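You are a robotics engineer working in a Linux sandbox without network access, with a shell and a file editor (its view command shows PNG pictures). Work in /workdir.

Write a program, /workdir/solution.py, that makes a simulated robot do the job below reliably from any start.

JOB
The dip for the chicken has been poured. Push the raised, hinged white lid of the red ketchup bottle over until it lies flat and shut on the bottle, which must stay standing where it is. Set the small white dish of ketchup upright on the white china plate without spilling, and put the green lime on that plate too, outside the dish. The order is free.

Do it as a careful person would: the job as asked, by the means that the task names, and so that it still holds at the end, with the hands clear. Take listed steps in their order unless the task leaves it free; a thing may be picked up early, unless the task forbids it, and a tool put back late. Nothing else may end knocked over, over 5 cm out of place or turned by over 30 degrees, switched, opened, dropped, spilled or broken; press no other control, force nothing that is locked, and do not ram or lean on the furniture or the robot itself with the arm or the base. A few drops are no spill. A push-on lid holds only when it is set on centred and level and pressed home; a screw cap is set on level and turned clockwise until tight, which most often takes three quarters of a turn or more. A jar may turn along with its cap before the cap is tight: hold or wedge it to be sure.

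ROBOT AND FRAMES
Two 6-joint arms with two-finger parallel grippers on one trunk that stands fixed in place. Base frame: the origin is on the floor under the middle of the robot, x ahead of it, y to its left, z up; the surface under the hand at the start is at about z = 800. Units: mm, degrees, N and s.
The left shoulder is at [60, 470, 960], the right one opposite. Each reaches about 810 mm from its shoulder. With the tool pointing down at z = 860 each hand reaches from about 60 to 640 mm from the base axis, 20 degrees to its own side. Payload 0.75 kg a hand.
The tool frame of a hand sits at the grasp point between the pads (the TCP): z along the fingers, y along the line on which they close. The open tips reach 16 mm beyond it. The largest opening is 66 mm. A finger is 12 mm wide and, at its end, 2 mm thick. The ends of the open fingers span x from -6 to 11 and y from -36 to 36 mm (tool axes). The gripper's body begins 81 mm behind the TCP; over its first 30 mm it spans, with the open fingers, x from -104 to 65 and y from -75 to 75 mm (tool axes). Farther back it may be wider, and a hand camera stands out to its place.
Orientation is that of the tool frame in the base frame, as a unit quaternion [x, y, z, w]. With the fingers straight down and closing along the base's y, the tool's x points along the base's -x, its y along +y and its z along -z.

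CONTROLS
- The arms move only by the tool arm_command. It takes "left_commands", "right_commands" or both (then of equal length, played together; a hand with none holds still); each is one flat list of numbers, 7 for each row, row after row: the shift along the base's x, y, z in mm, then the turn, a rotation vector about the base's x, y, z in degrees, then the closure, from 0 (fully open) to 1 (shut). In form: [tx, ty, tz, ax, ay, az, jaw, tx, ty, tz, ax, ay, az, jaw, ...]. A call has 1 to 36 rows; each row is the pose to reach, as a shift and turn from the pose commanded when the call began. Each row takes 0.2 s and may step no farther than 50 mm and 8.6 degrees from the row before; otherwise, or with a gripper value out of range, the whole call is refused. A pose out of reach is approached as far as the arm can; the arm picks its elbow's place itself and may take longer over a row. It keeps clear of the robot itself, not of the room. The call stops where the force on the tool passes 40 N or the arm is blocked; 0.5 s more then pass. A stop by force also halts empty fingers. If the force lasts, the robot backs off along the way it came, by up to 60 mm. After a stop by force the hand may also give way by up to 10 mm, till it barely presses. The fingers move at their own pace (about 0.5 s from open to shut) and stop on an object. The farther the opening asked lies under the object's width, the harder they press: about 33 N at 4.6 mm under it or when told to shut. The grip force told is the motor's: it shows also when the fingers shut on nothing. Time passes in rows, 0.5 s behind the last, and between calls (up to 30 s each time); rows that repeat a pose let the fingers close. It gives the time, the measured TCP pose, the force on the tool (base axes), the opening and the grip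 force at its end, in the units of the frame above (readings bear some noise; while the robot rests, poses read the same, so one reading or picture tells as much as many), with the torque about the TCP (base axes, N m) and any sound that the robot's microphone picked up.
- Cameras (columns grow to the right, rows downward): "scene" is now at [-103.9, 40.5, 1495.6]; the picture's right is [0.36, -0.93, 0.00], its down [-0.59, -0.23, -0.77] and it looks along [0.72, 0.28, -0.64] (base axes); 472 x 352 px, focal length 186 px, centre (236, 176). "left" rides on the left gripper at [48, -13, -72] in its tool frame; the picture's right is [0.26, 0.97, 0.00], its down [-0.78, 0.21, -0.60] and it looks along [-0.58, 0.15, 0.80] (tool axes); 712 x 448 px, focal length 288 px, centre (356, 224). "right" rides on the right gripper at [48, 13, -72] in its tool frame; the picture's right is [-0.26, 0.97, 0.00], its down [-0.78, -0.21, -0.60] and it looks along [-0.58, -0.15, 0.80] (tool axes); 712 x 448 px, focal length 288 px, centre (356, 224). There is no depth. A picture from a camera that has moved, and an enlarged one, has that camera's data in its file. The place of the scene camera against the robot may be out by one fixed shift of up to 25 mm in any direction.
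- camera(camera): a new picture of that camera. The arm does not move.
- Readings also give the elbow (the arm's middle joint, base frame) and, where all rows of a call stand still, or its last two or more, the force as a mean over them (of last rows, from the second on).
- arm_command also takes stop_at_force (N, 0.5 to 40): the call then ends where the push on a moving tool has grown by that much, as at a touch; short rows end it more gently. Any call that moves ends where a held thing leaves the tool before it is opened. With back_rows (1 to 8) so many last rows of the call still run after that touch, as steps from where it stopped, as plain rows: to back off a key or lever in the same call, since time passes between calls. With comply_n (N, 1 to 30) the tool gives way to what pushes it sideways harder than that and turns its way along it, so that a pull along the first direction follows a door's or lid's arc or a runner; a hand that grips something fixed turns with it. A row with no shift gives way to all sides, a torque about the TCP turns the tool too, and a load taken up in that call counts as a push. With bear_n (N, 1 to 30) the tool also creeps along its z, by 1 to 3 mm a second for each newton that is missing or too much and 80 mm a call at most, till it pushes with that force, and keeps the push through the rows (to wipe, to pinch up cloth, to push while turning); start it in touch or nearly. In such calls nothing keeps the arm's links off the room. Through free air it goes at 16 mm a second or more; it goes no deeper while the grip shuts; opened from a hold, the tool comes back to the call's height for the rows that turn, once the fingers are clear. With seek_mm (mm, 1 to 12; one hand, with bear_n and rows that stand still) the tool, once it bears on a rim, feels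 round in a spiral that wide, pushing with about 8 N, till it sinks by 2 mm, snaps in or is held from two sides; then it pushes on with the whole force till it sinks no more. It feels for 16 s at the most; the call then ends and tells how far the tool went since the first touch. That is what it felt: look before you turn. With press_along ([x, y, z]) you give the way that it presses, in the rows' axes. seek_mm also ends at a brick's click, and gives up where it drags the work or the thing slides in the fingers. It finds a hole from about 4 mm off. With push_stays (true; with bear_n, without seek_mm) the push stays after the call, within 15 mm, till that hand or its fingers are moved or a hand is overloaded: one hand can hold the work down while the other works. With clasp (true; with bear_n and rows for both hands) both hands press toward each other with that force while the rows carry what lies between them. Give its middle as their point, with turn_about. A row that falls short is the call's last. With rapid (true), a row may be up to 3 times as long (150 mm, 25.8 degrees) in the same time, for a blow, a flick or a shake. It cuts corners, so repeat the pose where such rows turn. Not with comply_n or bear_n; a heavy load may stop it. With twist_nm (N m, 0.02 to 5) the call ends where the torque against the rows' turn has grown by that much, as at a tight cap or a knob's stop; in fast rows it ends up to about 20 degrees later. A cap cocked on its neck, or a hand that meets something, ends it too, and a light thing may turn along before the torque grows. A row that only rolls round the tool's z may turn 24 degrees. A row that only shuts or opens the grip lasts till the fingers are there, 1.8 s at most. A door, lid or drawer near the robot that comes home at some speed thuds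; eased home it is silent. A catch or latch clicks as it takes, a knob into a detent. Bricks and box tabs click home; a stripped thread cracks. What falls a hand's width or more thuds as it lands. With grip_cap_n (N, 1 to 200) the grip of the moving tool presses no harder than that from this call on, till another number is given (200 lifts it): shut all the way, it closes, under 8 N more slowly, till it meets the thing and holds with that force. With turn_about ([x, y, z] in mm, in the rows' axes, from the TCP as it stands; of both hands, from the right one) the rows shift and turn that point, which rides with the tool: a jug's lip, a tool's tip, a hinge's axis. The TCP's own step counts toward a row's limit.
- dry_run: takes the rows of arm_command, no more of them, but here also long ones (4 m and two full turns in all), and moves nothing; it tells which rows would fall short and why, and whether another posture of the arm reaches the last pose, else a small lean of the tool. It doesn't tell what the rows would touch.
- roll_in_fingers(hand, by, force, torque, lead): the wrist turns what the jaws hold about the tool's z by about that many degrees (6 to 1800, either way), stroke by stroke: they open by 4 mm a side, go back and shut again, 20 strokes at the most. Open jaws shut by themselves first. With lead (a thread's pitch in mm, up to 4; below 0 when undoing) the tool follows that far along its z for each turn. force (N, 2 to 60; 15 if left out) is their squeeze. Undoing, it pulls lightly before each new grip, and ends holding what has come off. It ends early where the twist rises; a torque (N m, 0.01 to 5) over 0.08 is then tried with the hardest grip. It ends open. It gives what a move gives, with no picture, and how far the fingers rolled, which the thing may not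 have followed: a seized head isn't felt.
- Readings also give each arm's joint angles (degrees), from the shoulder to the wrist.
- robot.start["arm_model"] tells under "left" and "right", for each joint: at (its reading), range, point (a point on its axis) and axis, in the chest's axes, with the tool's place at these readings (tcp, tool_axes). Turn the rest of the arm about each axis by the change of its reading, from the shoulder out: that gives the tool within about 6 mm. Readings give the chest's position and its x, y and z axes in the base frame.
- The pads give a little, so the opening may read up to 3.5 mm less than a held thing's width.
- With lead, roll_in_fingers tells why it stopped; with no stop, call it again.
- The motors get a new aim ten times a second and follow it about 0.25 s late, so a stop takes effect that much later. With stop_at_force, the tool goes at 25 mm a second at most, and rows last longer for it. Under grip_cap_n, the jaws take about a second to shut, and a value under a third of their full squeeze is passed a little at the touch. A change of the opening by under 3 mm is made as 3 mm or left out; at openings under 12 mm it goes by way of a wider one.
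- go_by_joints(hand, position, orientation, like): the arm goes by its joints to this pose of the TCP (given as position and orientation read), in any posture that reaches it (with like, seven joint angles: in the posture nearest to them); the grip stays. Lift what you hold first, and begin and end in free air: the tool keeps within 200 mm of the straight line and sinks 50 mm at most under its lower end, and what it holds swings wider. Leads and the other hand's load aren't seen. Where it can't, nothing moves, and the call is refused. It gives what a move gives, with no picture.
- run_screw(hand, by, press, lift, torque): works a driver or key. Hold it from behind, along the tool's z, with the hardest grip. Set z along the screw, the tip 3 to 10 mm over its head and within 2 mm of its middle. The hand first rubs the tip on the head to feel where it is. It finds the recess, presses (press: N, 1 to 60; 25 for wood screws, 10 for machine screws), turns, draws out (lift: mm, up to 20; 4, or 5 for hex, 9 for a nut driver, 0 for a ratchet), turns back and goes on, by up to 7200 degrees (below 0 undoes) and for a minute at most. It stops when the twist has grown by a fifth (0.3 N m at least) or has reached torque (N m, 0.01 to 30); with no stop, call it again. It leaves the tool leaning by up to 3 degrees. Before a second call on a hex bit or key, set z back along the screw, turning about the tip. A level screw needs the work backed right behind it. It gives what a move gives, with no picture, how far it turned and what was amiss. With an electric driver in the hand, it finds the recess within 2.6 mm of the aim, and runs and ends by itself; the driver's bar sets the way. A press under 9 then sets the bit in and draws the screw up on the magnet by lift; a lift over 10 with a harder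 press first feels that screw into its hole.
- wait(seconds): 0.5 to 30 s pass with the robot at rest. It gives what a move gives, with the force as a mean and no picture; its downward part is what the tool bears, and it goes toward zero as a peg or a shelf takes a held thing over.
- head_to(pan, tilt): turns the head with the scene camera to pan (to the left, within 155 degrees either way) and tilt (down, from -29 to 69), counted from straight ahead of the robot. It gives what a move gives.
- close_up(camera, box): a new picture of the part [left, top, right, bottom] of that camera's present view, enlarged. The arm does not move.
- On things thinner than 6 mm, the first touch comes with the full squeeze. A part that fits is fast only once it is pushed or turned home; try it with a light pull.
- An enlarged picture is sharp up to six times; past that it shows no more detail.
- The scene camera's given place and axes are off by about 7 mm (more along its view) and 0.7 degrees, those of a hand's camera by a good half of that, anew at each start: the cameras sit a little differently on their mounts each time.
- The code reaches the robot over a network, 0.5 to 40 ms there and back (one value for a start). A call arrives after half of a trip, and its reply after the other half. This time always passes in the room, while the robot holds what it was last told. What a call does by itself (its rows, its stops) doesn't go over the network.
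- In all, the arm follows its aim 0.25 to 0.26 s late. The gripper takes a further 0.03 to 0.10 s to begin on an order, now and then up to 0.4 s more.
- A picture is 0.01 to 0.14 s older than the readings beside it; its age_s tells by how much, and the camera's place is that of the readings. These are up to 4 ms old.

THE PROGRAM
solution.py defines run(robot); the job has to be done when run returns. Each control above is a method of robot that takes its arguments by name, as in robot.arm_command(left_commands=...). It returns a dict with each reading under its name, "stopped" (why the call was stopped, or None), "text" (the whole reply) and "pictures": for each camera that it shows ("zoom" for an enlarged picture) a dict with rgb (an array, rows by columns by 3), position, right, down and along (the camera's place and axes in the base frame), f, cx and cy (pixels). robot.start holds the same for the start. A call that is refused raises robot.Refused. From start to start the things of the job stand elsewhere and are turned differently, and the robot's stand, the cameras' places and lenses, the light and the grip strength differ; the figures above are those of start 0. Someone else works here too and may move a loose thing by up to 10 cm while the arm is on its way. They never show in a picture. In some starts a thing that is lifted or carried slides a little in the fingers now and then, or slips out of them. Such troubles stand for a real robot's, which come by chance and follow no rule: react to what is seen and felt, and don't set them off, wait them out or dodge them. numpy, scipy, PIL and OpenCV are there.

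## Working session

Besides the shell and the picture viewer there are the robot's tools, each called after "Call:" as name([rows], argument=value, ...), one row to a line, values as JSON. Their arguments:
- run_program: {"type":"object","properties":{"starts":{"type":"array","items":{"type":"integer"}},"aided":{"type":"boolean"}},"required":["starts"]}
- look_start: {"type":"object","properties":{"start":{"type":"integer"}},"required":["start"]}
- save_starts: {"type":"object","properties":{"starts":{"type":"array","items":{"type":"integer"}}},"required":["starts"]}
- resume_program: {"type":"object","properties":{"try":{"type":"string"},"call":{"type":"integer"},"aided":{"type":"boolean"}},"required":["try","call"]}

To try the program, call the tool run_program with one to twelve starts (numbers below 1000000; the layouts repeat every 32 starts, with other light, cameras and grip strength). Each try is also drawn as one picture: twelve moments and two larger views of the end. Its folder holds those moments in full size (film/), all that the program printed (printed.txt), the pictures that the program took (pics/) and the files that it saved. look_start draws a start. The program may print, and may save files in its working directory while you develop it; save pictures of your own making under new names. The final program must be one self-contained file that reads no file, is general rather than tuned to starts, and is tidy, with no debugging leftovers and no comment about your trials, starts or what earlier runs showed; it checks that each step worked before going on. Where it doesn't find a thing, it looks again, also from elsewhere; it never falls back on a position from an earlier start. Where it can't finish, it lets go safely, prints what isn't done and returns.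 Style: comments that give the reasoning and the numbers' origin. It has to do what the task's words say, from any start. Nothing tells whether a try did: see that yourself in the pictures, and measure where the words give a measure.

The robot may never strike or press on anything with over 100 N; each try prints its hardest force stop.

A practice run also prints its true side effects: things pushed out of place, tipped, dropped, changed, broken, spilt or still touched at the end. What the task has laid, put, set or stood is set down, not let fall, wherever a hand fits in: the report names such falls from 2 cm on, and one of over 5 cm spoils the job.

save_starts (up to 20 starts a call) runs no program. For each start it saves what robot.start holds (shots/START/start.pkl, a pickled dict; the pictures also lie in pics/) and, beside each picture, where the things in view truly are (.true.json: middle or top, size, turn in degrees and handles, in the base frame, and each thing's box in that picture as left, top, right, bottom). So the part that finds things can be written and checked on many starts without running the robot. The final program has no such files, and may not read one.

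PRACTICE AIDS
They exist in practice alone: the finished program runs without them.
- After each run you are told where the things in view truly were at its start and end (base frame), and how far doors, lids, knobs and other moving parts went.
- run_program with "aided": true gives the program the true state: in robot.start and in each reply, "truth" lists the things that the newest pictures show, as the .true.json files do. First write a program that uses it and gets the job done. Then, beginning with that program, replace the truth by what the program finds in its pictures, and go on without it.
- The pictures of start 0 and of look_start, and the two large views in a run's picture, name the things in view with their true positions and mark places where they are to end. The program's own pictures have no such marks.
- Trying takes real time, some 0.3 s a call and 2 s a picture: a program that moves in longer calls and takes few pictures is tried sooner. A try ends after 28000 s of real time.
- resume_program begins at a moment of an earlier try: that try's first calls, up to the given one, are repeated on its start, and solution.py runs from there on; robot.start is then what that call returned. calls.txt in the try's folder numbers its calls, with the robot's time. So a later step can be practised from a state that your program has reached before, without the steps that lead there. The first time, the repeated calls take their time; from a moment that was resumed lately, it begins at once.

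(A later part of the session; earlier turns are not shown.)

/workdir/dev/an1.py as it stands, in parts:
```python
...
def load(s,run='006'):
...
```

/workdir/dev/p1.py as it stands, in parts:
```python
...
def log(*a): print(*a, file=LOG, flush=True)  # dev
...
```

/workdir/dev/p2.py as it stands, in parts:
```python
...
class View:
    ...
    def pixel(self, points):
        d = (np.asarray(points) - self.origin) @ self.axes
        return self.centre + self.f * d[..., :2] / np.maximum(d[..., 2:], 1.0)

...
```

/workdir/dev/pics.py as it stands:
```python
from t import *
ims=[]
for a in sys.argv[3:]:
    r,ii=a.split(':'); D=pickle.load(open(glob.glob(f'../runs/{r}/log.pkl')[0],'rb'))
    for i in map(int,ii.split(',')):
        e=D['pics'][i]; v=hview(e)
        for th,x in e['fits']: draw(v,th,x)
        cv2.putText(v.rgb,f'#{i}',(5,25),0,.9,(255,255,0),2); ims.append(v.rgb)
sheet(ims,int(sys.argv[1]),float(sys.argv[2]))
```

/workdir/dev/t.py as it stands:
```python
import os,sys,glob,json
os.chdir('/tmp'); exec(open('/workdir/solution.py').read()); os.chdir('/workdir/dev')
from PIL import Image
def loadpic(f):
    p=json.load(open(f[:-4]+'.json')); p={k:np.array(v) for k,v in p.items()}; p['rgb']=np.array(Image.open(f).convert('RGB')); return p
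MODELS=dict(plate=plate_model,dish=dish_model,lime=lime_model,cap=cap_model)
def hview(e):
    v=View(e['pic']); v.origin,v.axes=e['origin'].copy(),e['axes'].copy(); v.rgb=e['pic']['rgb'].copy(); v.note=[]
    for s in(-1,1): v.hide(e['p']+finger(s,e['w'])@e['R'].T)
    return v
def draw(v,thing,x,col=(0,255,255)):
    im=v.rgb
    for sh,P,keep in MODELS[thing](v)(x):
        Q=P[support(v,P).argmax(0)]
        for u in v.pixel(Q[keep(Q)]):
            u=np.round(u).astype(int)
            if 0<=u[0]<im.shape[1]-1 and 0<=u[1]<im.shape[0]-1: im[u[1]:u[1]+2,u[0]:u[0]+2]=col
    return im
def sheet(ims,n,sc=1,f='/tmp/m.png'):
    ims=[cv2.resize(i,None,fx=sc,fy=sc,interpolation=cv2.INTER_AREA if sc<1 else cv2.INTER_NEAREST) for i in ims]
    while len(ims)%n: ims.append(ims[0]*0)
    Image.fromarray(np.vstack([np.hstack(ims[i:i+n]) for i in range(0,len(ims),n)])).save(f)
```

```bash
cd /workdir; for s in 20 55; do echo == $s; sed -n '/choose the dish/,/dish on plate/p' runs/020_start$s/log.txt | grep -v "choose\|level" | sed 's/np.float64//g; s/  */ /g' | cut -c1-150 ; done | head -120
```

```text
== 20
 t=81.0 to [353.2 297. 910. ] err [-0.8 -0.7 -0.6] [ 0. -0. -0.1] F [13.8 -7.2 -1.4] w 65.9 q [ 24 2 119 14 57 1] [-1 -1 1 1 -1 -1]
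see dish #15 [346.8 287.3 798.9 -0.8 -0.1] 144 144 
 t=82.9 to [358.8 334.6 863.4] err [ 0.6 -0.2 0.5] [ 0.1 -0.1 0.3] F [ 1.2 -0.9 7.7] w 23.8 q [ 16 6 125 18 49 -10] [-1 1 1 1 -1 -1]
see dish #16 [345.5 288.9 797.7 0.3 0.2] 108 108 
 t=84.5 to [356.5 328.7 839.3] err [-0.6 0.1 -0.3] [-0.1 -0.1 -0. ] F [ 3.2 -0.2 8.5] w 23.8 q [ 18 9 126 19 44 -11] [ 1 1 1 1 -1 -1]
see dish #17 [346. 288.2 798.2 -0.2 0.2] 114 114 
 t=85.5 to [356.5 327.2 833.6] err [-0.9 -0.4 -1.1] [-0. 0.3 0.3] F [-9.6 4.3 4. ] w 23.8 q [ 18 10 126 20 43 -11] [ 1 1 -1 1 -1 0]
grip 0.0 -> 2.5 24.0
 TRUE p dish [344, 287, 815] y14 t1
 t=88.8 to [356.8 325.8 846.7] err [-1.7 0.9 -3.1] [ 0.1 0.2 -0.3] F [ -0.5 -1.1 -12.5] w 2.5 q [ 18 9 126 19 45 -10] [ 0 -1 -1 -1 1 1]
 TRUE p dish [342, 288, 826] y13 t1
see dish #18 [343.1 287.8 809.2 -0. -0.9] 84 84 
dish in hand [ 1.4 -31.2 43.2] up [-0.9 0. 57.3]
carry height 35.80650274154516 [(-0.0), (-0.0), (-0.0), 15.0]
 t=91.3 to [355.7 326.7 870.9] err [ 0.5 3. -1.1] [0.5 0. 0.7] F [ 0.7 0.5 -12.8] w 2.2 q [ 18 6 123 17 51 -7] [-1 -1 -1 -1 1 1]
 !! ['stopped in row 5 (left hand): the held thing left the tool; the commanded pose is now the measured one'] stopped in row 5 (left hand): the held 
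SETBACK serve the arm was stopped: stopped in row 5 (left hand): the held thing left the tool; the commanded pose is now the measured one
SETBACK serve the dish has slipped out of the fingers
 t=95.2 to [367.1 280.6 905. ] err [-0.6 -0. 1.8] [-0. -0. -0.] F [ 1.6 -0.3 -10.5] w 0.0 q [ 24 6 114 16 60 1] [ 0 -1 -1 -1 1 1]
 t=97.9 to [334. 102.2 965.7] err [-1.1 -1.5 1.4] [-0.4 -0.1 -0.2] F [-10.5 15.1 -4.9] w 65.9 q [54 20 80 -1 79 3] [ 1 1 -1 -1 1 1]
 TRUE p dish [349, 291, 815] y21 t0
see plate #19 [380.9 74.6 800.9 0.7 -0.2] 62 62 
 t=100.8 to [357.1 261.1 908.1] err [ 1. -0.8 0.5] [ 0.2 -0.3 0.2] F [13.7 -7.5 -0.5] w 65.9 q [ 29 5 115 14 55 6] [-1 -1 1 1 -1 1]
 TRUE plate [380, 83, 812] y-90 t0
see dish #20 [351.4 288.5 800. -1.1 0.7] 141 141 searched 
 t=103.0 to [357.8 309.8 910.5] err [ 2. -1.2 -0.5] [-0.3 -0.1 0.2] F [13.8 -5.3 -3.6] w 65.9 q [ 20 2 119 16 58 -3] [-1 -1 1 1 1 -1]
see dish #21 [352.2 291.9 798.6 0.4 -0.9] 144 144 
 t=104.6 to [362.7 337. 863.5] err [-0.7 1. 0.3] [-0.1 0.2 -0.2] F [ 2.3 -1.2 7.3] w 24.5 q [ 16 6 124 18 49 -11] [-1 1 1 1 -1 -1]
see dish #22 [349.5 291. 797.4 -0.1 0.4] 116 117 
 t=106.2 to [360.8 331.3 838.6] err [-0.1 0.8 0.7] [ 0.2 -0.2 0.2] F [3.3 0.3 7.5] w 24.5 q [ 17 10 125 19 44 -12] [ 1 1 1 1 -1 -1]
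see dish #23 [350.1 290.7 797.6 0.1 0. ] 107 110 
 t=107.3 to [360.5 329.5 833.2] err [0.4 0.1 0.4] [-0. -0.2 0.2] F [2.7 0.6 8.2] w 24.5 q [ 17 10 126 19 44 -12] [ 1 1 0 1 -1 0]
grip 0.0 -> 3.2 23.9
 TRUE p dish [348, 290, 815] y19 t1
 t=110.5 to [360.5 329.1 847.2] err [-1.5 0.4 -1. ] [-0.1 0.3 -0.3] F [ -1.3 -0.9 -13.5] w 3.2 q [ 17 9 125 19 46 -11] [ 0 -1 -1 -1 1 1]
 TRUE p dish [346, 291, 828] y18 t0
see dish #24 [346.8 289.5 810.4 -0.6 -0.5] 85 86 
dish in hand [ 1.3 -31.8 44.9] up [-0.5 0.6 57.3]
carry height 36.28782173607158 [(-0.0), (-0.0), (0.0), 15.0]
 !! ['stopped in row 5 (left hand): the held thing left the tool; the commanded pose is now the measured one'] stopped in row 5 (left hand): the held 
SETBACK serve the arm was stopped: stopped in row 5 (left hand): the held thing left the tool; the commanded pose is now the measured one
SETBACK serve the dish has slipped out of the fingers
 t=115.4 to [358.2 330.3 905. ] err [ 0.5 -0.8 2.2] [-0. -0.5 0.5] F [ 1.1 -0.1 -10.8] w 0.0 q [ 18 2 120 15 59 -5] [ 0 -1 -1 -1 1 1]
 t=118.6 to [334.5 102.3 966.1] err [ 0.8 -0.2 -3.3] [ 0.3 0.1 -0.2] F [-10.6 15.2 -3.8] w 65.9 q [54 21 80 -2 79 3] [ 1 1 -1 -1 1 1]
 TRUE p dish [351, 310, 815] y2 t0
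see plate #25 [381.3 74.4 800.7 0.7 -0.3] 62 62 
 t=121.9 to [349.3 311.4 907.5] err [-1. 0.7 0.2] [-0.2 0. -0.1] F [14.2 -5.7 -0.8] w 65.9 q [ 21 0 122 16 56 -3] [-1 -1 1 1 -1 -1]
 TRUE lime [234, 150, 823] y-99 t0
see dish #26 [352.7 308.9 799.6 -0.9 0.6] 143 143 
 t=123.7 to [366.1 356.5 864.2] err [1.1 0.8 0.3] [-0.1 -0.2 0.2] F [ 1.6 -1.4 7.6] w 24.5 q [ 12 6 124 18 51 -14] [-1 1 1 1 -1 -1]
see dish #27 [352.6 311.3 797.3 0.4 -0.4] 109 109 
 t=125.4 to [362.9 351. 839.1] err [ 0.5 -0. 1.2] [-0.3 -0.3 0.1] F [ 1.8 -0.3 8.2] w 24.5 q [ 13 9 126 19 45 -15] [ 1 1 1 1 -1 -1]
see dish #28 [352. 310.3 798.4 0. 0.1] 107 108 
 t=126.4 to [362.5 349.1 833.9] err [-1.5 0.2 -1.2] [ 0.2 0.2 -0.5] F [-1.3 1.1 6.7] w 24.5 q [ 14 10 126 19 44 -15] [ 1 1 1 0 -1 0]
grip 0.0 -> 3.6 23.9
 TRUE p dish [349, 309, 815] y-1 t1
 t=129.7 to [361.2 348.7 846.8] err [-0.7 -0.1 -2.1] [ 0.2 0.3 -0.3] F [ 0.1 0.3 -11.6] w 3.6 q [ 14 9 126 18 47 -14] [ 0 -1 -1 -1 1 1]
 TRUE p dish [348, 310, 827] y-2 t1
see dish #29 [349.4 308.3 808.8 -0.8 -0.7] 87 88 
dish in hand [ -0.4 -31.8 45. ] up [-0.7 0.8 57.3]
carry height 36.442356879066665 [(0.0), (0.0), (0.0), 15.0]
 t=132.1 to [360.9 348.1 873.2] err [ 0.5 0.3 -0.1] [-0.3 -0.1 0. ] F [ -0.8 0.1 -12.2] w 3.6 q [ 14 5 123 16 53 -11] [ 1 -1 -1 -1 1 1]
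 t=136.4 to [417.7 107.8 873.2] err [-0.8 0.1 0.9] [0.3 0.1 0.2] F [-15.2 12. -0.9] w 3.6 q [41 32 80 12 63 20] [ 1 1 -1 -1 1 1]
 TRUE p dish [405, 73, 856] y-2 t3
see dish #30 [405.4 68.9 837.8 0.8 0.2] 81 88 
dish in hand [ -0.1 -31.3 44.6] up [ 0.2 -0.8 57.3]
see plate #30 [381.4 79. 799.5 0.5 -0.7] 12 12 
 t=138.3 to [418.4 114.1 859.3] err [ 0.2 -0.3 0. ] [0.2 0.2 0.3] F [ 2. -3. 4.7] w 3.6 q [40 33 82 14 60 19] [-1 1 1 1 -1 -1]
 TRUE bottle [350, -97, 898] y-90 t0 | p dish [406, 78, 841] y-2 t2
see dish #31 [407.4 74.3 823.3 -0. -0. ] 84 87 
dish in hand [ -0.3 -31.2 44.8] up [-0. 0. 57.3]
see plate #31 [381.7 79.4 799.2 0.6 0.1] 13 13 
 t=140.3 to [418.5 114.4 838.7] err [-0. 0.8 0.9] [-0.2 -0.5 0.1] F [ 3. -1.8 5.3] w 3.6 q [40 34 84 14 57 18] [ 0 1 1 0 -1 -1]
 TRUE ip lid [350, -97, 1000] ang -0.0 | p dish [406, 80, 822] y-2 t2
see dish #32 [407.3 75.3 803.9 -0.2 -0.5] 85 87 
dish in hand [ -0. -31.7 44.5] up [-0.5 0.2 57.3]
see plate #32 [381.5 79.2 799.5 0.6 0.3] 14 14 
grip 19.6 -> 19.8 0.1
 TRUE p dish [406, 80, 821] y-2 t0
 t=143.7 to [421.8 127.2 885.5] err [ 0.5 -0.8 2.8] [-0.3 -0.3 -0.5] F [ 0. -0.7 -8.9] w 19.8 q [39 30 82 13 64 18] [-1 -1 -1 -1 1 0]
 t=144.7 to [422.3 126.4 905. ] err [-0.4 0.3 2.1] [-0.3 -0.3 0.3] F [-1.1 0.1 -9.2] w 19.8 q [39 28 81 13 66 18] [ 0 -1 -1 0 1 1]
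 t=147.2 to [335.4 108.6 964.5] err [0.2 1.2 0.6] [ 0.1 -0.1 -0.1] F [ 11.5 -13.6 -2.2] w 65.9 q [53 20 81 -2 78 3] [ 1 -1 1 -1 1 -1]
 TRUE plate [380, 83, 812] y-90 t0
see plate #33 [381.5 74.5 801.1 0.7 -0.3] 60 60 
see dish #33 [407.4 68.8 805.5 -1.1 -0.7] 143 143 
dish on plate [26.9 -3.8 4.2] [-0.7 1.1 57.3]
== 55
 t=69.8 to [322.7 341.9 910. ] err [-1.7 -0.4 -2.8] [-0.1 0.3 -0.1] F [10.6 -9.9 -0.7] w 65.8 q [ 35 -6 129 -16 56 -1] [-1 -1 1 -1 -1 -1]
see dish #15 [346.3 361.4 799.9 -1.7 -0.8] 144 144 
 t=71.2 to [311.3 331.1 864.8] err [-1.2 0.1 0.1] [ 0.1 -0.2 0.1] F [ 2.4 -0.9 7.7] w 24.2 q [ 38 -2 135 -18 45 6] [ 1 1 1 -1 -1 1]
see dish #16 [344. 364.8 800.4 0.3 0.3] 105 115 
 t=72.6 to [314.9 335. 841.8] err [ 0.1 -0.6 0. ] [ 0.2 0.2 -0.2] F [ 1.2 -1.8 7.1] w 24.2 q [ 37 2 135 -19 41 6] [-1 1 1 -1 -1 1]
see dish #17 [344.5 364.4 800.3 0.2 0. ] 100 113 
 t=73.5 to [316.1 335.9 835.7] err [-0.1 0.8 0.6] [-0. 0.1 -0.1] F [ 1.7 -3. 6.5] w 24.2 q [ 36 3 136 -20 39 6] [-1 1 1 -1 -1 1]
grip 0.0 -> 3.5 33.3
 TRUE p dish [347, 369, 815] y14 t0
 t=76.8 to [316.1 337.1 849.7] err [-2.1 0.9 -1.9] [0.2 0.5 0.1] F [ -1.7 -0.5 -13. ] w 3.4 q [ 36 1 135 -18 42 5] [ 0 -1 -1 1 1 -1]
 TRUE p dish [345, 371, 826] y14 t2
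see dish #18 [341.9 365.8 811.9 -0.2 2. ] 73 79 
dish in hand [-0.4 29.6 44.3] up [ 2. 0.2 57.3]
carry height 34.903708987223126 [(-0.0), (-0.0), (0.0), 15.0]
 t=79.2 to [312.8 337.9 873.1] err [-0.2 0.8 -2.1] [0.1 0.1 0.4] F [ -0.1 1.5 -11.4] w 3.4 q [ 37 -3 135 -19 46 6] [ 1 -1 -1 -1 1 1]
 !! ['stopped in row 5 (left hand): the held thing left the tool; the commanded pose is now the measured one'] stopped in row 5 (left hand): the held 
SETBACK serve the arm was stopped: stopped in row 5 (left hand): the held thing left the tool; the commanded pose is now the measured one
SETBACK serve the dish has slipped out of the fingers
 t=83.1 to [326. 304.5 905. ] err [ 0.3 -0.1 0.5] [-0.2 -0.3 0.1] F [ -0.9 0.7 -10.9] w 0.0 q [ 40 -5 128 -17 50 -10] [ 0 -1 -1 1 1 -1]
 t=86.4 to [381.5 144. 967.2] err [-0.8 1. -1.2] [ 0.2 0. -0.3] F [-13. 13.3 -5.7] w 65.8 q [45 20 81 1 78 1] [ 1 1 -1 1 1 1]
 TRUE plate [430, 127, 812] y-90 t0 | p dish [336, 347, 815] y11 t0
see plate #19 [429.8 124.6 801.6 1.3 0.4] 61 61 
 t=89.5 to [351. 310.3 910.7] err [-0.7 -1.1 1.6] [-0.4 -0.1 0. ] F [12.1 -9.1 -1. ] w 65.8 q [ 36 1 119 -14 59 -2] [-1 -1 1 -1 -1 -1]
 TRUE bottle [400, -53, 898] y-90 t0
see dish #20 [335.2 339. 799.2 -1. 0.3] 85 85 searched 
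 t=91.5 to [321.8 326.9 909.7] err [0.1 0.3 0.5] [ 0.1 -0.1 0.1] F [12.1 -7.3 -0.7] w 65.8 q [ 37 -5 127 -15 56 0] [ 1 -1 1 -1 -1 1]
 TRUE lime [269, 135, 823] y155 t0
see dish #21 [336.6 342.1 800.6 -0.9 -0.8] 144 144 
 t=93.1 to [301.4 310.3 865.3] err [-0.3 -0.5 -0.4] [ 0.1 0.1 -0.1] F [ 1.4 -0.2 7.5] w 24.2 q [ 42 -1 133 -17 46 9] [ 1 1 1 -1 -1 1]
see dish #22 [333.4 343.8 800.8 0.3 0.3] 110 119 
 t=94.5 to [304.3 314.1 842.1] err [-0.1 0.7 -0.4] [-0.2 -0.1 0.3] F [ 0.9 -2.1 6.5] w 24.2 q [ 41 3 135 -19 42 10] [-1 1 1 -1 -1 1]
see dish #23 [334. 343.6 800.5 0.3 -0. ] 102 115 
```

```bash
cd /workdir; sed -n '/choose the dish/,/dish on plate/p' runs/020_start41/log.txt | grep -v "choose\|level" | sed 's/np.float64//g; s/  */ /g' | cut -c1-150; grep -n "left the tool" -B3 runs/020_start20/calls.txt | cut -c1-260
```

```text
 t=80.5 to [325.9 383.2 910. ] err [ 0.6 -1.5 0.8] [ 0.3 -0.4 -0.6] F [14.6 -3.6 -0.4] w 65.5 q [ 11 -9 131 13 55 3] [-1 -1 1 1 -1 -1]
see dish #15 [328.9 356.4 799.7 -0.7 1.7] 144 144 
 t=82.2 to [332.1 405.2 864.1] err [-0.6 1.2 -0. ] [-0.1 0.1 0. ] F [ 1.4 -1.8 6.9] w 23.8 q [ 5 -1 134 16 48 -6] [-1 1 1 1 -1 -1]
see dish #16 [330.1 356.9 800.5 -0.6 0.4] 99 99 
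 t=83.6 to [330.5 399.1 841.3] err [ 0.7 -0.6 0.1] [ 0.1 -0. 0.1] F [4.2 0.8 7.7] w 23.8 q [ 6 2 135 18 44 -7] [ 1 1 1 1 -1 -1]
see dish #17 [330.6 357.2 800.2 0.1 -0.1] 99 99 
 t=84.6 to [330.6 397.3 835.8] err [ 0.9 -0. -0. ] [ 0.1 0. -0. ] F [2.9 1.2 7.5] w 23.8 q [ 6 3 135 18 42 -8] [ 1 1 1 1 -1 -1]
grip 0.0 -> 3.5 33.3
 TRUE p dish [331, 355, 815] y70 t0
 t=87.9 to [331. 396.7 849.5] err [-0.8 0.8 -2.4] [0.3 0.4 0.3] F [ -0.4 0.9 -12.5] w 3.5 q [ 6 2 134 17 45 -6] [ 0 -1 -1 -1 1 1]
 TRUE plate [284, 164, 812] y-104 t0 | p dish [331, 356, 825] y70 t2
see dish #18 [330.5 356.3 809.1 0.7 0.8] 81 82 
dish in hand [ -0.4 -31. 46.6] up [ 0.8 -0.7 57.3]
carry height 35.4963251883953 [(-0.0), (0.0), (0.0), 15.0]
 t=90.2 to [329.6 398. 874.5] err [-1. 0.7 0.6] [ 0. -0.1 0. ] F [ 2.4 -0.8 -9.5] w 3.5 q [ 6 -3 134 17 50 -4] [-1 -1 -1 -1 1 1]
 t=93.9 to [311.7 211.1 874.5] err [0.1 0.5 0.4] [0.1 0.1 0.2] F [-9.7 10. -0.1] w 3.5 q [ 40 6 121 14 46 32] [ 1 1 -1 -1 -1 1]
 TRUE plate [282, 158, 812] y-107 t0 | bottle [350, -15, 898] y-90 t0 | p dish [308, 167, 853] y65 t6
see dish #19 [311.1 168.2 835.5 -1.1 0.4] 44 82 searched 
dish in hand [ 1.3 -32.4 48.8] up [ 0.4 1.1 57.3]
see plate #19 [285. 162.1 799.1 0.6 -0.3] 11 11 
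 t=95.9 to [309.6 214.2 863.4] err [-0.8 0.5 0.8] [-0.2 -0.1 -0. ] F [ 2.4 -0.5 4.4] w 3.5 q [ 41 7 122 13 43 33] [ 1 1 1 -1 -1 1]
 TRUE lime [233, 375, 823] y-173 t0 | p dish [305, 171, 841] y65 t6
see dish #20 [308.3 172.1 824. -0.2 0.1] 53 81 searched 
dish in hand [ 1.4 -32.2 48.9] up [ 0.1 0.2 57.3]
see plate #20 [284.1 162. 799.1 0.8 -1. ] 14 14 
 t=98.3 to [308.8 214. 842.9] err [ 0.4 -1.4 2.8] [-0.5 -0.2 -0.4] F [ 1. 0. 10.] w 3.5 q [ 41 10 123 14 40 31] [ 1 1 1 1 -1 -1]
 TRUE p dish [306, 168, 823] y64 t3
see dish #21 [309.1 169.3 806.7 -1.1 -1.5] 51 81 searched 
dish in hand [ 0.9 -32.8 48.2] up [-1.5 1.1 57.3]
see plate #21 [284. 161.6 799.4 0.4 -1.1] 14 14 
grip 19.5 -> 19.5 0.0
 TRUE p dish [305, 169, 821] y63 t0
 t=102.2 to [308.1 224.3 891.9] err [-0.9 0.5 -0.6] [ 0. -0. -0.1] F [ -1.6 0.2 -11. ] w 19.5 q [ 40 2 122 12 48 32] [-1 -1 -1 -1 1 1]
 t=103.2 to [307.2 224.8 905. ] err [ 0. 1. -0.2] [-0. 0. 0.1] F [-0.7 -0.2 -9.7] w 19.5 q [ 40 1 121 12 51 33] [ 0 -1 -1 -1 1 1]
 t=107.3 to [239.7 193.6 964.4] err [-0.3 -0.1 2.5] [-0.3 -0.2 -0.3] F [-0.3 1.9 -9.1] w 65.9 q [ 57 -2 110 0 73 3] [ 1 -1 -1 -1 1 -1]
see plate #22 [291.5 158.2 801.6 1. -1.8] 59 59 
see dish #22 [312.2 162.7 802.5 -3.6 -3.5] 128 139 
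dish on plate [25.9 7.4 1.8] [-3.5 3.6 57.1]
```

```bash
cd /workdir/dev; python pics.py 3 0.8 020_start41:17,18,19,20,21,22 020_start20:17,18,24; head -c 1500 ../runs/020_start20/calls.txt; grep -n "" ../runs/020_start20/calls.txt | sed -n '58,66p' | cut -c1-200
```

```text
1 0.8 s go_by_joints
2 3.9 s arm_command
3 4.7 s go_by_joints
4 5.8 s head_to
5 5.8 s camera
6 11.3 s arm_command
7 11.3 s camera
8 12.5 s arm_command
9 12.5 s camera
10 12.6 s close_up
11 12.7 s camera
12 16.1 s arm_command
13 16.1 s camera
14 17.9 s arm_command
15 25.7 s arm_command
16 27.6 s arm_command
17 27.6 s camera
18 30.2 s arm_command
19 31.6 s arm_command
20 31.6 s camera
21 34.2 s arm_command
22 34.3 s camera
23 36.6 s arm_command
24 36.6 s camera
25 38.2 s arm_command
26 38.2 s camera
27 39.8 s arm_command
28 39.9 s camera
29 41.4 s arm_command
30 49.2 s arm_command
31 55.7 s arm_command
32 55.7 s camera
33 58.6 s arm_command
34 58.6 s camera
35 62.1 s arm_command
36 63.3 s arm_command
37 64.4 s arm_command
38 65.5 s arm_command
39 66.7 s arm_command
40 67.8 s arm_command
41 68.9 s arm_command
42 70.3 s arm_command
43 72.0 s arm_command
44 72.0 s camera
45 73.3 s arm_command
46 74.4 s arm_command
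47 78.0 s arm_command
48 78.0 s camera
49 81.0 s arm_command
50 81.1 s camera
51 82.9 s arm_command
52 82.9 s camera
53 84.5 s arm_command
54 84.5 s camera
55 85.5 s arm_command
56 87.5 s arm_command
57 88.8 s arm_command
58 88.8 s camera
59 91.3 s arm_command
60 93.3 s arm_command
61 94.0 s go_by_joints
62 95.2 s arm_command
63 97.9 s arm_command
64 98.0 s camera
65 100.8 s arm_command
66 100.8 s camera
67 103.0 s arm_command
68 103.0 s camera
69 104.6 s arm_command
70 104.6 s camera
71 106.2 s arm_command
72 106.3 s camera
73 107.3 s arm_command
74 109.2 s arm_command
58:58 88.8 s camera
59:59 91.3 s arm_command
60:60 93.3 s arm_command
61:61 94.0 s go_by_joints
62:62 95.2 s arm_command
63:63 97.9 s arm_command
64:64 98.0 s camera
65:65 100.8 s arm_command
66:66 100.8 s camera
```

View /tmp/m.png

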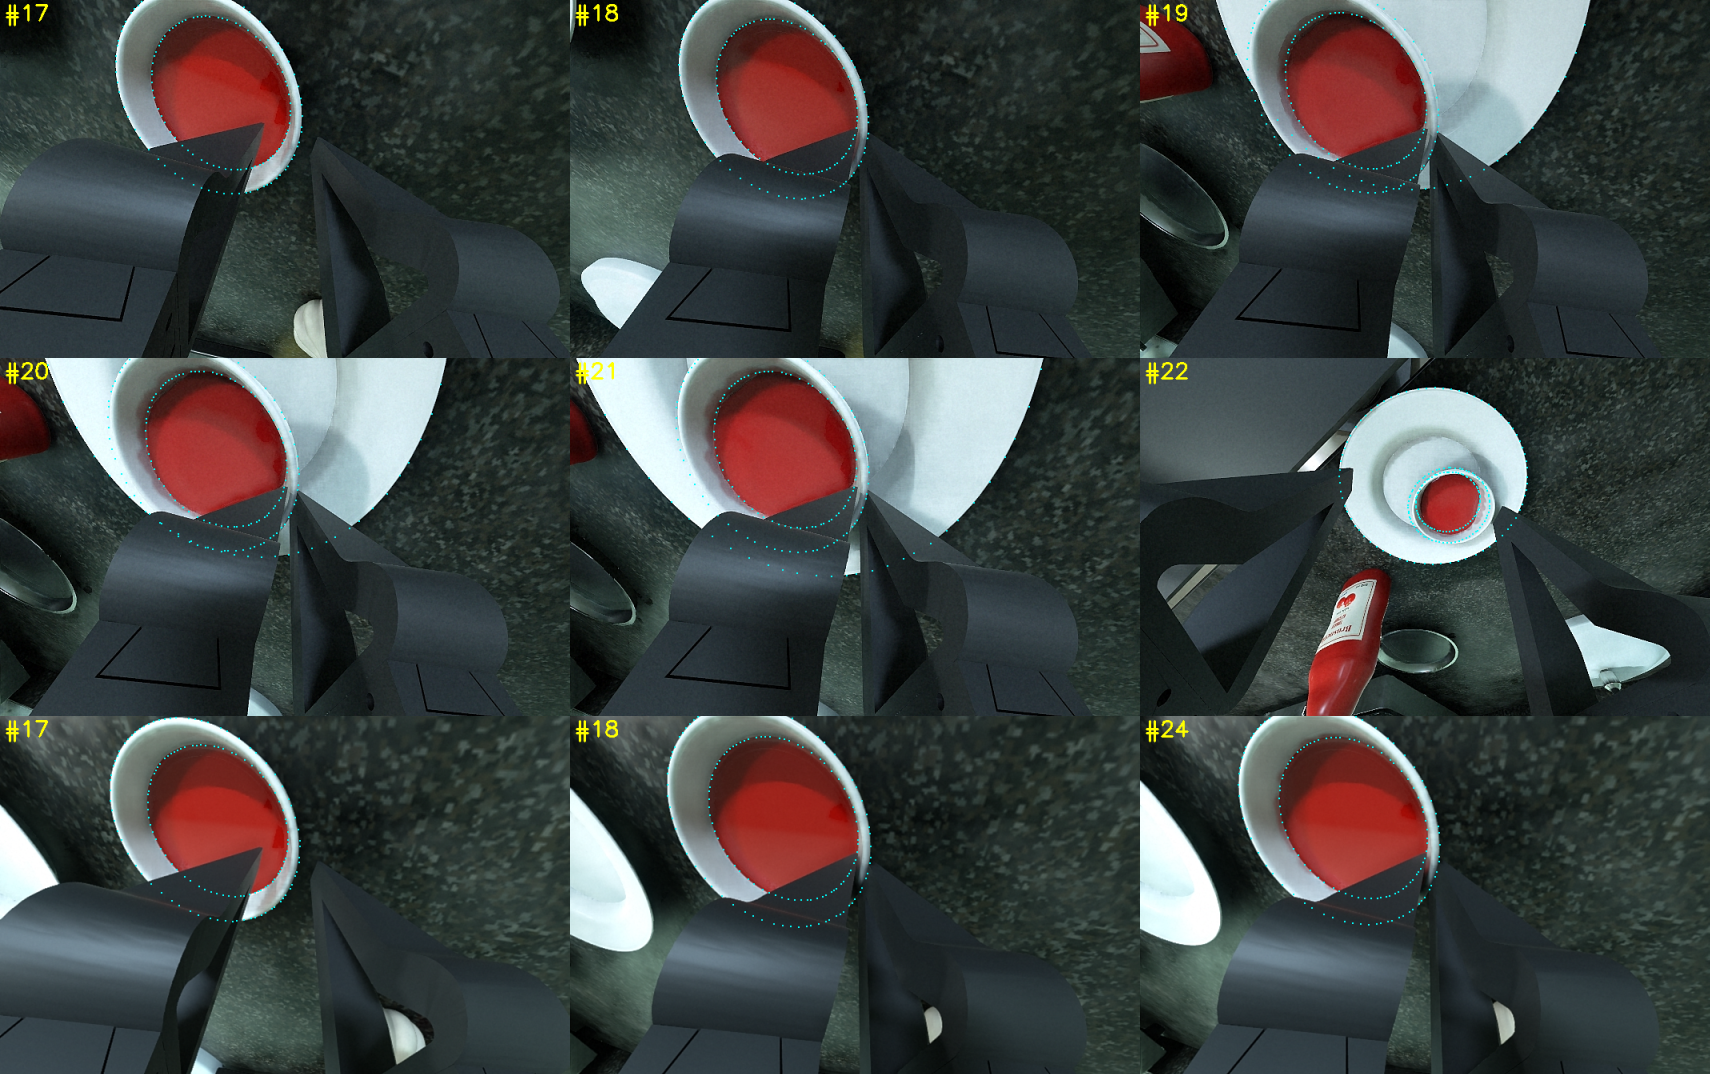

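```bash
cd /workdir/dev; cat > zoomd.py <<'E'
from t import *
ims=[]
for a in sys.argv[1:]:
    r,ii=a.split(':'); D=pickle.load(open(glob.glob(f'../runs/{r}/log.pkl')[0],'rb'))
    for i in map(int,ii.split(',')):
        e=D['pics'][i]; v=hview(e); x=[f[1] for f in e['fits'] if f[0]=='dish'][0]
        c=v.pixel(x[:3]+[0,0,25]).astype(int); h=70 if e['w']>50 else 140
        ims.append(cv2.resize(np.pad(v.rgb,((300,300),(300,300),(0,0)))[c[1]+300-h:c[1]+300+h,c[0]+300-h:c[0]+300+h],(420,420),interpolation=cv2.INTER_CUBIC))
sheet(ims,4,1)
E
grep -h "see dish" ../runs/020_start28/log.txt ../runs/020_start54/log.txt; python zoomd.py 020_start41:19,21,22 020_start20:32,33 020_start28:19,21,22
```

```text
see dish #16 [367.  422.3 799.1  -0.5  -0.6] 144 144  
see dish #17 [364.3 424.6 798.8   0.3   0.2] 109 117  
see dish #18 [364.7 425.  799.    0.1  -0.2] 104 115  
see dish #19 [364.2 424.4 812.2   0.3   1.1] 72 79  
see dish #20 [456.2 118.3 838.6   0.2   0.5] 67 81  
see dish #21 [451.9 119.6 826.2   0.3   0.6] 69 80  
see dish #22 [452.7 118.7 809.4   0.2  -1.6] 57 80 searched 
see dish #23 [457.8 113.3 807.5  -0.6  -1.5] 135 141  
see dish #24 [457.7 113.2 807.3  -0.4  -1.3] 136 143  
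see dish #31 [464.2 110.4 810.   -1.6  -6.3] 137 144  
see dish #15 [479.6 368.7 800.9  -3.5   0.3] 142 142  
see dish #16 [479.2 373.7 800.6   0.4  -0.1] 93 93  
see dish #17 [479.3 373.1 800.8  -0.1   0.2] 95 95  
see dish #18 [478.  370.3 811.8   0.2  -1.8] 46 71 searched 
see dish #19 [514.6 153.8 836.8   2.6  -0.2] 45 69 searched 
see dish #20 [515.  157.5 828.6  -0.2  -0.4] 43 70 searched 
see dish #21 [515.3 159.5 807.3  -1.1  -0.4] 41 70 searched 
see dish #22 [517.5 153.  804.4  -0.9   0.5] 140 141  
see dish #23 [517.5 153.6 804.3  -0.8   0.7] 139 142  
see dish #30 [520.3 153.2 804.4  -1.2   0.9] 134 142  
```

View /tmp/m.png

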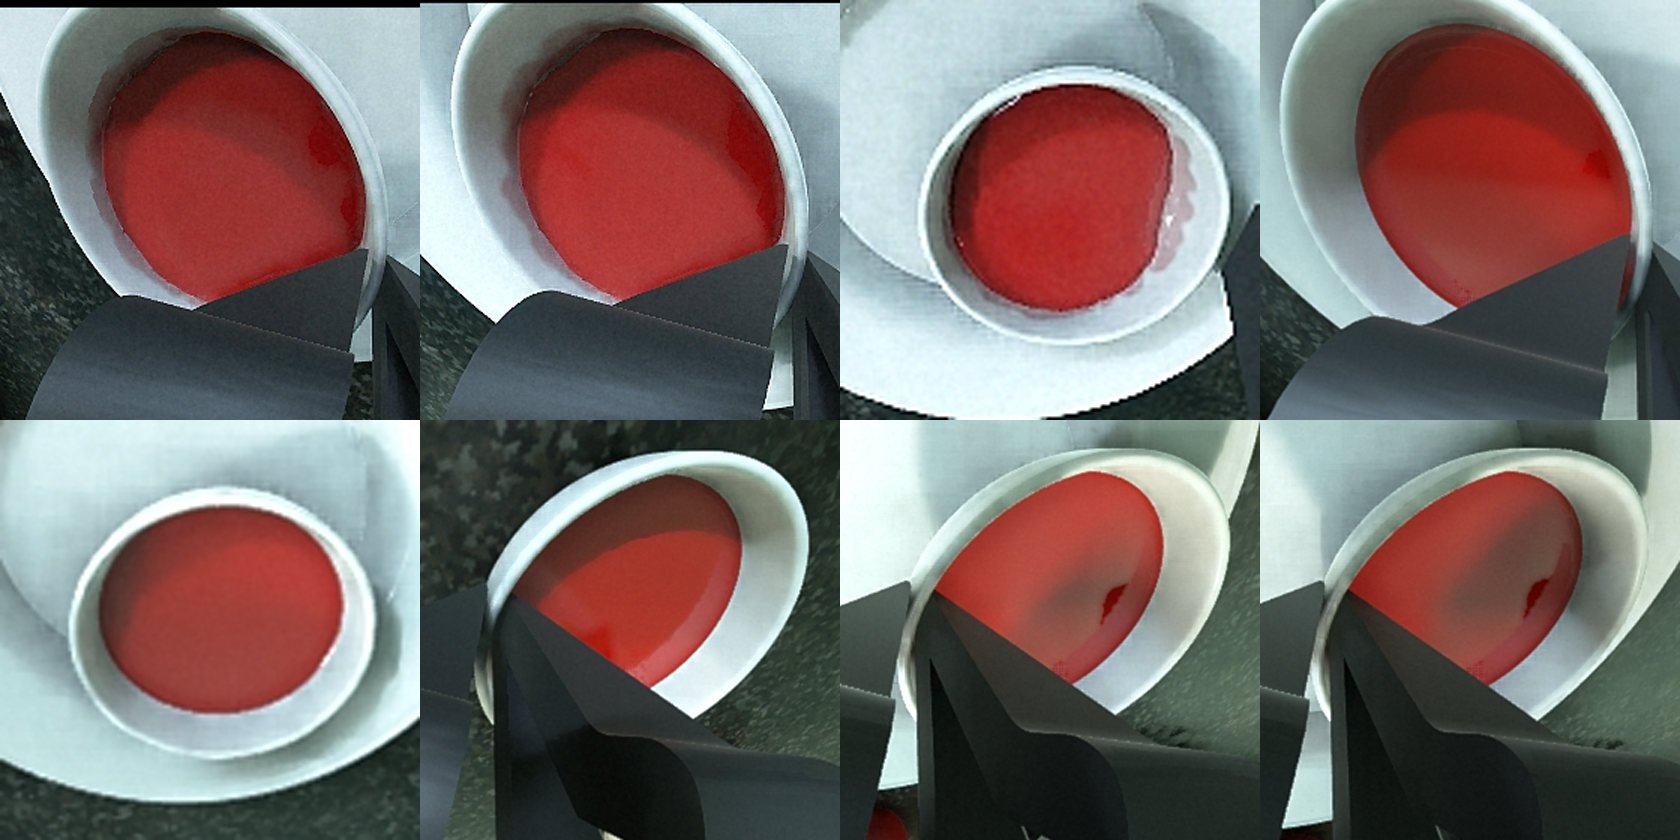

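```bash
cd /workdir/dev; sed -n '/choose the dish/,/dish on plate/p' ../runs/020_start54/log.txt | grep -v "choose\|level" | sed 's/np.float64//g; s/  */ /g' | cut -c1-150 | sed -n 5,28p; python pics.py 3 0.8 020_start54:17,18,19,20,21,22
```

```text
 TRUE p dish [479, 375, 815] y17 t0
see dish #16 [479.2 373.7 800.6 0.4 -0.1] 93 93 
 t=78.2 to [479. 414.9 842.3] err [-1.1 0.3 -0.2] [ 0. -0. -0.1] F [4.2 0.4 6.1] w 24.1 q [ 1 24 101 16 57 -8] [ 1 1 1 1 -1 0]
see dish #17 [479.3 373.1 800.8 -0.1 0.2] 95 95 
 t=79.3 to [479.4 413.4 836.3] err [-2. 0.3 -0.7] [-0.2 0.4 -0. ] F [-11.5 1.2 2.8] w 24.1 q [ 1 25 101 17 56 -8] [ 1 1 -1 0 -1 0]
grip 0.0 -> 3.5 21.5
 TRUE p dish [477, 373, 816] y13 t2
 t=82.6 to [478.1 412.9 849.8] err [-0.7 -1. -3.5] [-0.1 0.2 -0.4] F [ -2. -1.6 -10.7] w 3.5 q [ 1 24 100 17 58 -8] [ 0 -1 -1 -1 1 1]
 TRUE p dish [477, 372, 826] y12 t2
see dish #18 [478. 370.3 811.8 0.2 -1.8] 46 71 searched 
dish in hand [ -1.1 -31.7 43.8] up [-1.8 -0.2 57.3]
carry height 35.841620570511736 [(-0.0), (0.0), (0.0), 15.0]
 t=85.2 to [478.5 412. 871.9] err [ 0.2 0.5 -0.9] [ 0.1 -0.3 0.4] F [-0.1 -1. -9.7] w 3.5 q [ 1 23 97 16 64 -6] [-1 -1 -1 -1 1 1]
 t=89.6 to [515.5 194.7 871.9] err [-0.7 -0.5 -1.6] [ 0.1 0.4 -0.1] F [-19.3 9.2 -1.3] w 3.5 q [26 39 69 16 70 21] [ 1 1 -1 -1 1 1]
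 TRUE p dish [512, 150, 852] y12 t1
see dish #19 [514.6 153.8 836.8 2.6 -0.2] 45 69 searched 
dish in hand [ -1.6 -30.7 42.5] up [-0.2 -2.6 57.2]
see plate #19 [489.1 162.3 802. 0.1 0. ] 8 9 
 t=91.6 to [515.1 200.7 857.7] err [ 0.6 -1.1 1.9] [-0.1 -0.6 -0.1] F [17.8 -9.2 -5.7] w 3.5 q [24 39 72 19 67 17] [-1 -1 1 1 -1 -1]
 TRUE p dish [513, 155, 843] y12 t3
see dish #20 [515. 157.5 828.6 -0.2 -0.4] 43 70 searched 
dish in hand [ -1. -31.1 42.1] up [-0.4 0.2 57.3]
see plate #20 [488.1 162.2 799.4 1. -0.1] 9 9 
 t=94.2 to [514.8 200.9 834. ] err [1.1 0.6 4.7] [-0.2 -0.5 0. ] F [-9.9 5.1 6.3] w 3.5 q [24 40 74 19 64 16] [ 0 1 1 0 -1 -1]
```

View /tmp/m.png

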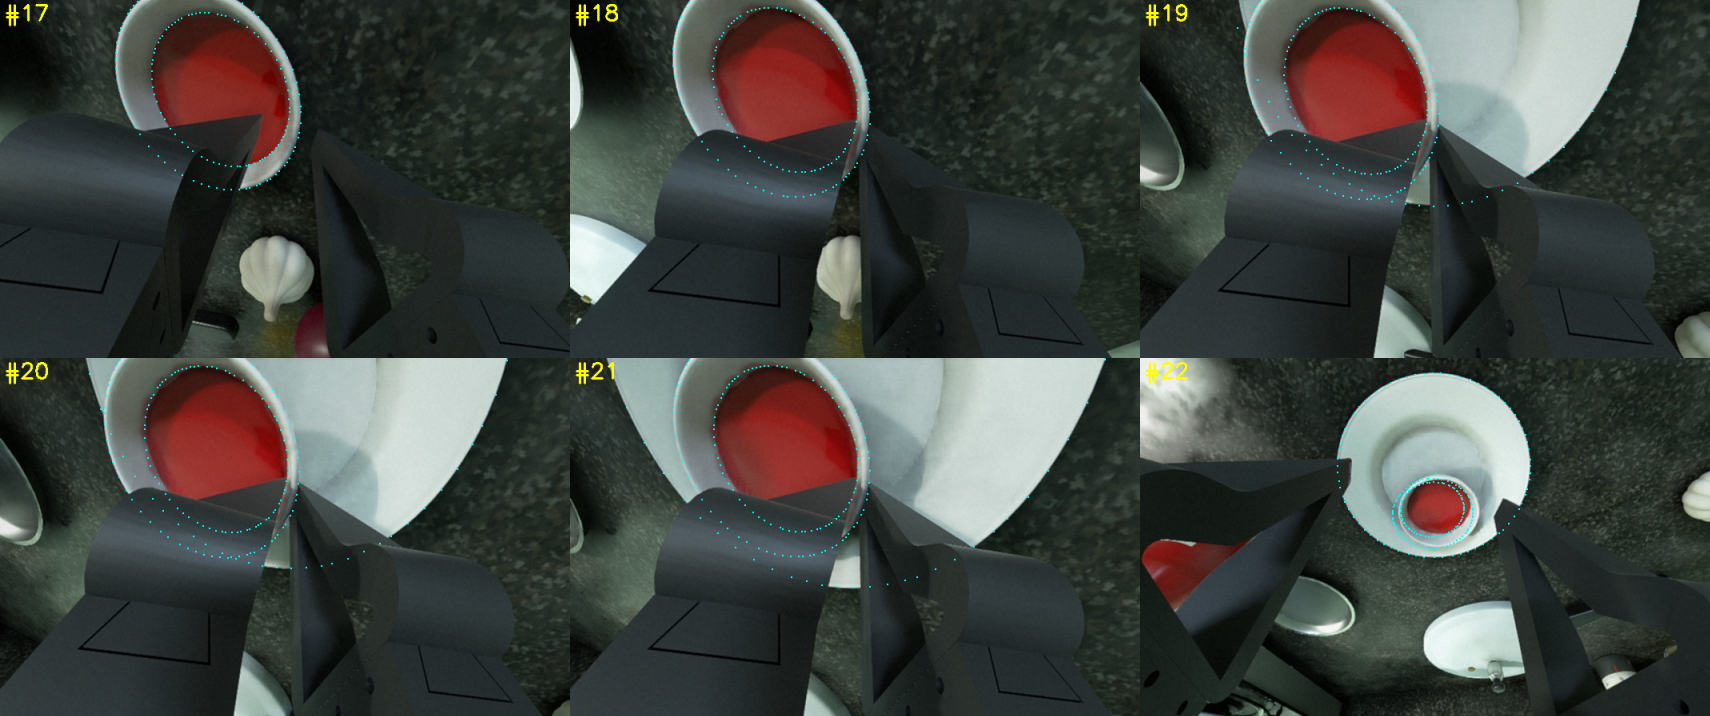

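```bash
cd /workdir; for s in 28 20 58 41; do echo == $s; sed -n '/choose carry the lime/,$p' runs/020_start$s/log.txt | grep -E "TRUE|grip|in hand|see plate|t=" | sed 's/np.float64//g; s/  */ /g; s/ F \[.*//' | cut -c1-150 | head -19; grep "TRUE" runs/020_start$s/log.txt | grep -o "p dish[^|]*" | tail -5 | tr '\n' ';'; done
```

```text
== 28
 t=130.7 to [275.1 159.9 869.6] err [ 0. -0.3 -0.1] [-0.1 -0.1 -0.5]
 t=133.9 to [386.9 132.4 869.6] err [-2.3 -0.7 -0.5] [-0.1 0. 0.4]
 TRUE lime [385, 134, 858] y-15 t1
lime in hand [-2.3 -1.5 31.3] up [-1.3 0.4 57.3]
see plate #28 [432. 123.5 802.6 -0.4 -0.2] 49 49 
 t=136.2 to [388.1 136.3 859.7] err [-0.8 0.8 0.2] [-0.2 0. -0. ]
 TRUE lime [387, 140, 849] y-15 t1
lime in hand [-1.8 -2.5 30.3] up [-1.3 0.4 57.3]
see plate #29 [432.4 123.2 802.7 -0.4 -0.2] 43 44 
 t=139.0 to [389.2 137. 838.2] err [ 2.8 -0.5 5. ] [-0.4 -0.5 0.5]
 TRUE ip lid [400, -53, 1000] ang -0.0 | lime [392, 139, 832] y-15 t10 | p dish [462, 117, 823] y-116 t6
lime in hand [-2.4 1.1 35.2] up [-1.3 0.4 57.3]
see plate #30 [432.7 123.6 802.8 -0.5 -0.4] 32 37 
grip 60.5 -> 60.5 0.0
 TRUE lime [392, 138, 832] y-16 t10 | p dish [461, 117, 823] y-116 t6
 t=143.4 to [390.2 138.5 888.3] err [ 1.4 -1.2 2. ] [-0.6 -0.2 0.2]
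 t=144.3 to [391.6 137.3 905. ] err [-0.7 0.5 1. ] [0.1 0.1 0.1]
 t=146.9 to [383. 146.6 967.8] err [-0.7 -1. 1.6] [-0.2 -0. -0.1]
see plate #31 [429.7 120.4 803.3 0.1 0.2] 60 60 
p dish [457, 121, 838] y-118 t1;p dish [457, 119, 822] y-118 t2;p dish [457, 119, 821] y-118 t1;p dish [462, 117, 823] y-116 t6;p dish [461, 117, 823] y-116 t6;== 20
 t=169.3 to [231. 140.8 866.3] err [-0.4 0.6 -0.8] [0. 0. 0.1]
 t=174.9 to [336.5 79.3 866.3] err [ 0.8 0.4 -0.3] [0.2 0.2 0.3]
 TRUE lime [336, 85, 857] y-7 t1
lime in hand [ 0.6 -1.3 31.8] up [-0.8 1.1 57.3]
see plate #38 [380.8 75.5 799.3 -0.7 -0. ] 52 52 
 t=177.1 to [337.5 82.8 857.5] err [-0.4 0.6 -0.6] [-0.1 0. 0. ]
 TRUE lime [336, 89, 848] y-7 t1
lime in hand [-0.4 -0.6 32.3] up [-0.8 1.1 57.3]
see plate #39 [380.9 75.6 799.7 -0.7 0. ] 46 47 
 t=179.7 to [336.5 82.4 837.8] err [3. 0.1 5.6] [-0.5 -0.4 0. ]
 TRUE lime [338, 88, 834] y-8 t5 | p dish [409, 79, 822] y-1 t1
lime in hand [ 0.6 -0.8 32.3] up [-0.8 1.1 57.3]
see plate #40 [380.9 75.8 799.8 -0.8 -0. ] 42 43 
grip 60.3 -> 60.5 0.0
 TRUE lime [338, 88, 834] y-8 t6 | p dish [410, 79, 822] y-1 t1
 t=183.8 to [339.6 82.7 893.3] err [-2.6 -1.7 1.1] [ 0.1 -0. -0. ]
 t=184.7 to [337. 81. 905.] err [-0. 0.1 0.5] [0. 0. 0.1]
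 t=188.1 to [334.9 105.4 964.8] err [-0.8 -1. 0.8] [-0.5 0.2 -0.1]
 TRUE bottle [350, -97, 898] y-90 t0
p dish [406, 78, 841] y-2 t2;p dish [406, 80, 822] y-2 t2;p dish [406, 80, 821] y-2 t0;p dish [409, 79, 822] y-1 t1;p dish [410, 79, 822] y-1 t1;== 58
 t=113.6 to [318.4 300.4 869.2] err [-1.5 -0.2 0.5] [-0.3 -0. 0.1]
 t=117.3 to [434.9 161.9 869.2] err [ 2.1 1.3 -0.3] [ 0.2 0.2 -0.1]
 TRUE lime [437, 167, 858] y-13 t1
lime in hand [-1.2 -1.8 29.9] up [ 0.9 -0.4 57.3]
see plate #27 [481.4 151.2 803.1 -0.5 -0.3] 43 43 
 t=119.5 to [435.8 165. 860.1] err [ 0.5 -0. 0.1] [ 0.2 -0.1 -0. ]
 TRUE ip lid [450, -25, 1000] ang -0.0 | lime [437, 169, 850] y-13 t2
lime in hand [-1.1 -1.7 29.7] up [ 0.9 -0.4 57.3]
see plate #28 [481.7 151.5 803. -0.5 -0.3] 42 42 
 t=122.2 to [436.1 165.1 839.3] err [2.7 0.1 7.1] [-0.6 -0.9 0.3]
 TRUE plate [480, 155, 812] y-90 t0 | lime [440, 169, 836] y-13 t9 | p dish [508, 146, 822] y104 t1
lime in hand [-1.3 -1.1 30.7] up [ 0.9 -0.4 57.3]
see plate #29 [482.2 151.6 803.1 -0.6 -0.3] 39 39 
grip 60.4 -> 60.3 0.0
 TRUE bottle [450, -25, 898] y-90 t0 | lime [441, 162, 831] y-13 t27
 t=126.5 to [436.9 166.4 891. ] err [-0.2 0.8 -0.3] [0. 0. 0.]
 t=127.4 to [436.7 167.2 905. ] err [-1.2 0.7 0. ] [0. 0. 0.]
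 t=129.5 to [430.4 169.3 968.1] err [1.9 1. 0.8] [ 0.5 -0.1 0.2]
 TRUE lime [441, 162, 831] y-13 t26
p dish [510, 147, 850] y104 t1;p dish [506, 149, 838] y104 t1;p dish [505, 148, 822] y104 t3;p dish [504, 147, 821] y105 t0;p dish [508, 146, 822] y104 t1;== 41
 t=124.1 to [235.3 379.9 867.4] err [-1.3 -1.1 -0.8] [-0.1 0.2 -0.2]
 t=128.5 to [242.1 141.8 867.4] err [-0.6 -1.2 -2.1] [0. 0.2 0.1]
 TRUE ip lid [350, -15, 1000] ang -0.0 | lime [237, 138, 859] y-158 t1
lime in hand [-1. 0.6 31.3] up [-3.3 4. 57.1]
see plate #27 [289.4 160.3 799.9 -0.6 0.2] 48 48 
 t=130.0 to [245.3 146.6 857.6] err [ 0.2 -0.8 0.4] [-0.2 -0. 0. ]
 TRUE lime [241, 143, 852] y-158 t1
lime in hand [-0.9 0.7 31.3] up [-3.3 4. 57.1]
see plate #28 [289.1 160.5 800. -0.5 0.2] 43 43 
 t=132.0 to [245. 147. 837.3] err [3.3 0.2 3. ] [-0.2 -0.5 0. ]
 TRUE plate [282, 158, 812] y-106 t0 | lime [244, 144, 834] y-157 t1 | p dish [307, 170, 821] y63 t1
lime in hand [-1.2 0.7 31.1] up [-3.3 4. 57.1]
see plate #29 [289.3 161. 800.2 -0.6 0.3] 38 38 
grip 60.5 -> 60.5 0.1
 TRUE bottle [350, -15, 898] y-90 t0 | lime [244, 144, 834] y-158 t1
 t=135.7 to [246.9 147.4 888.1] err [-0.3 0.2 0.7] [ 0.1 -0.2 -0.5]
 t=136.6 to [246.6 147.6 905. ] err [0.2 0. 0.5] [ 0. -0.1 0.1]
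 t=141.3 to [244.6 192.6 965.2] err [ 0.4 -0.3 1.3] [-0.1 -0.5 0.1]
see plate #30 [286. 155.1 800.9 0. 0.1] 59 59 
p dish [308, 167, 853] y65 t6;p dish [305, 171, 841] y65 t6;p dish [306, 168, 823] y64 t3;p dish [305, 169, 821] y63 t0;p dish [307, 170, 821] y63 t1;
```

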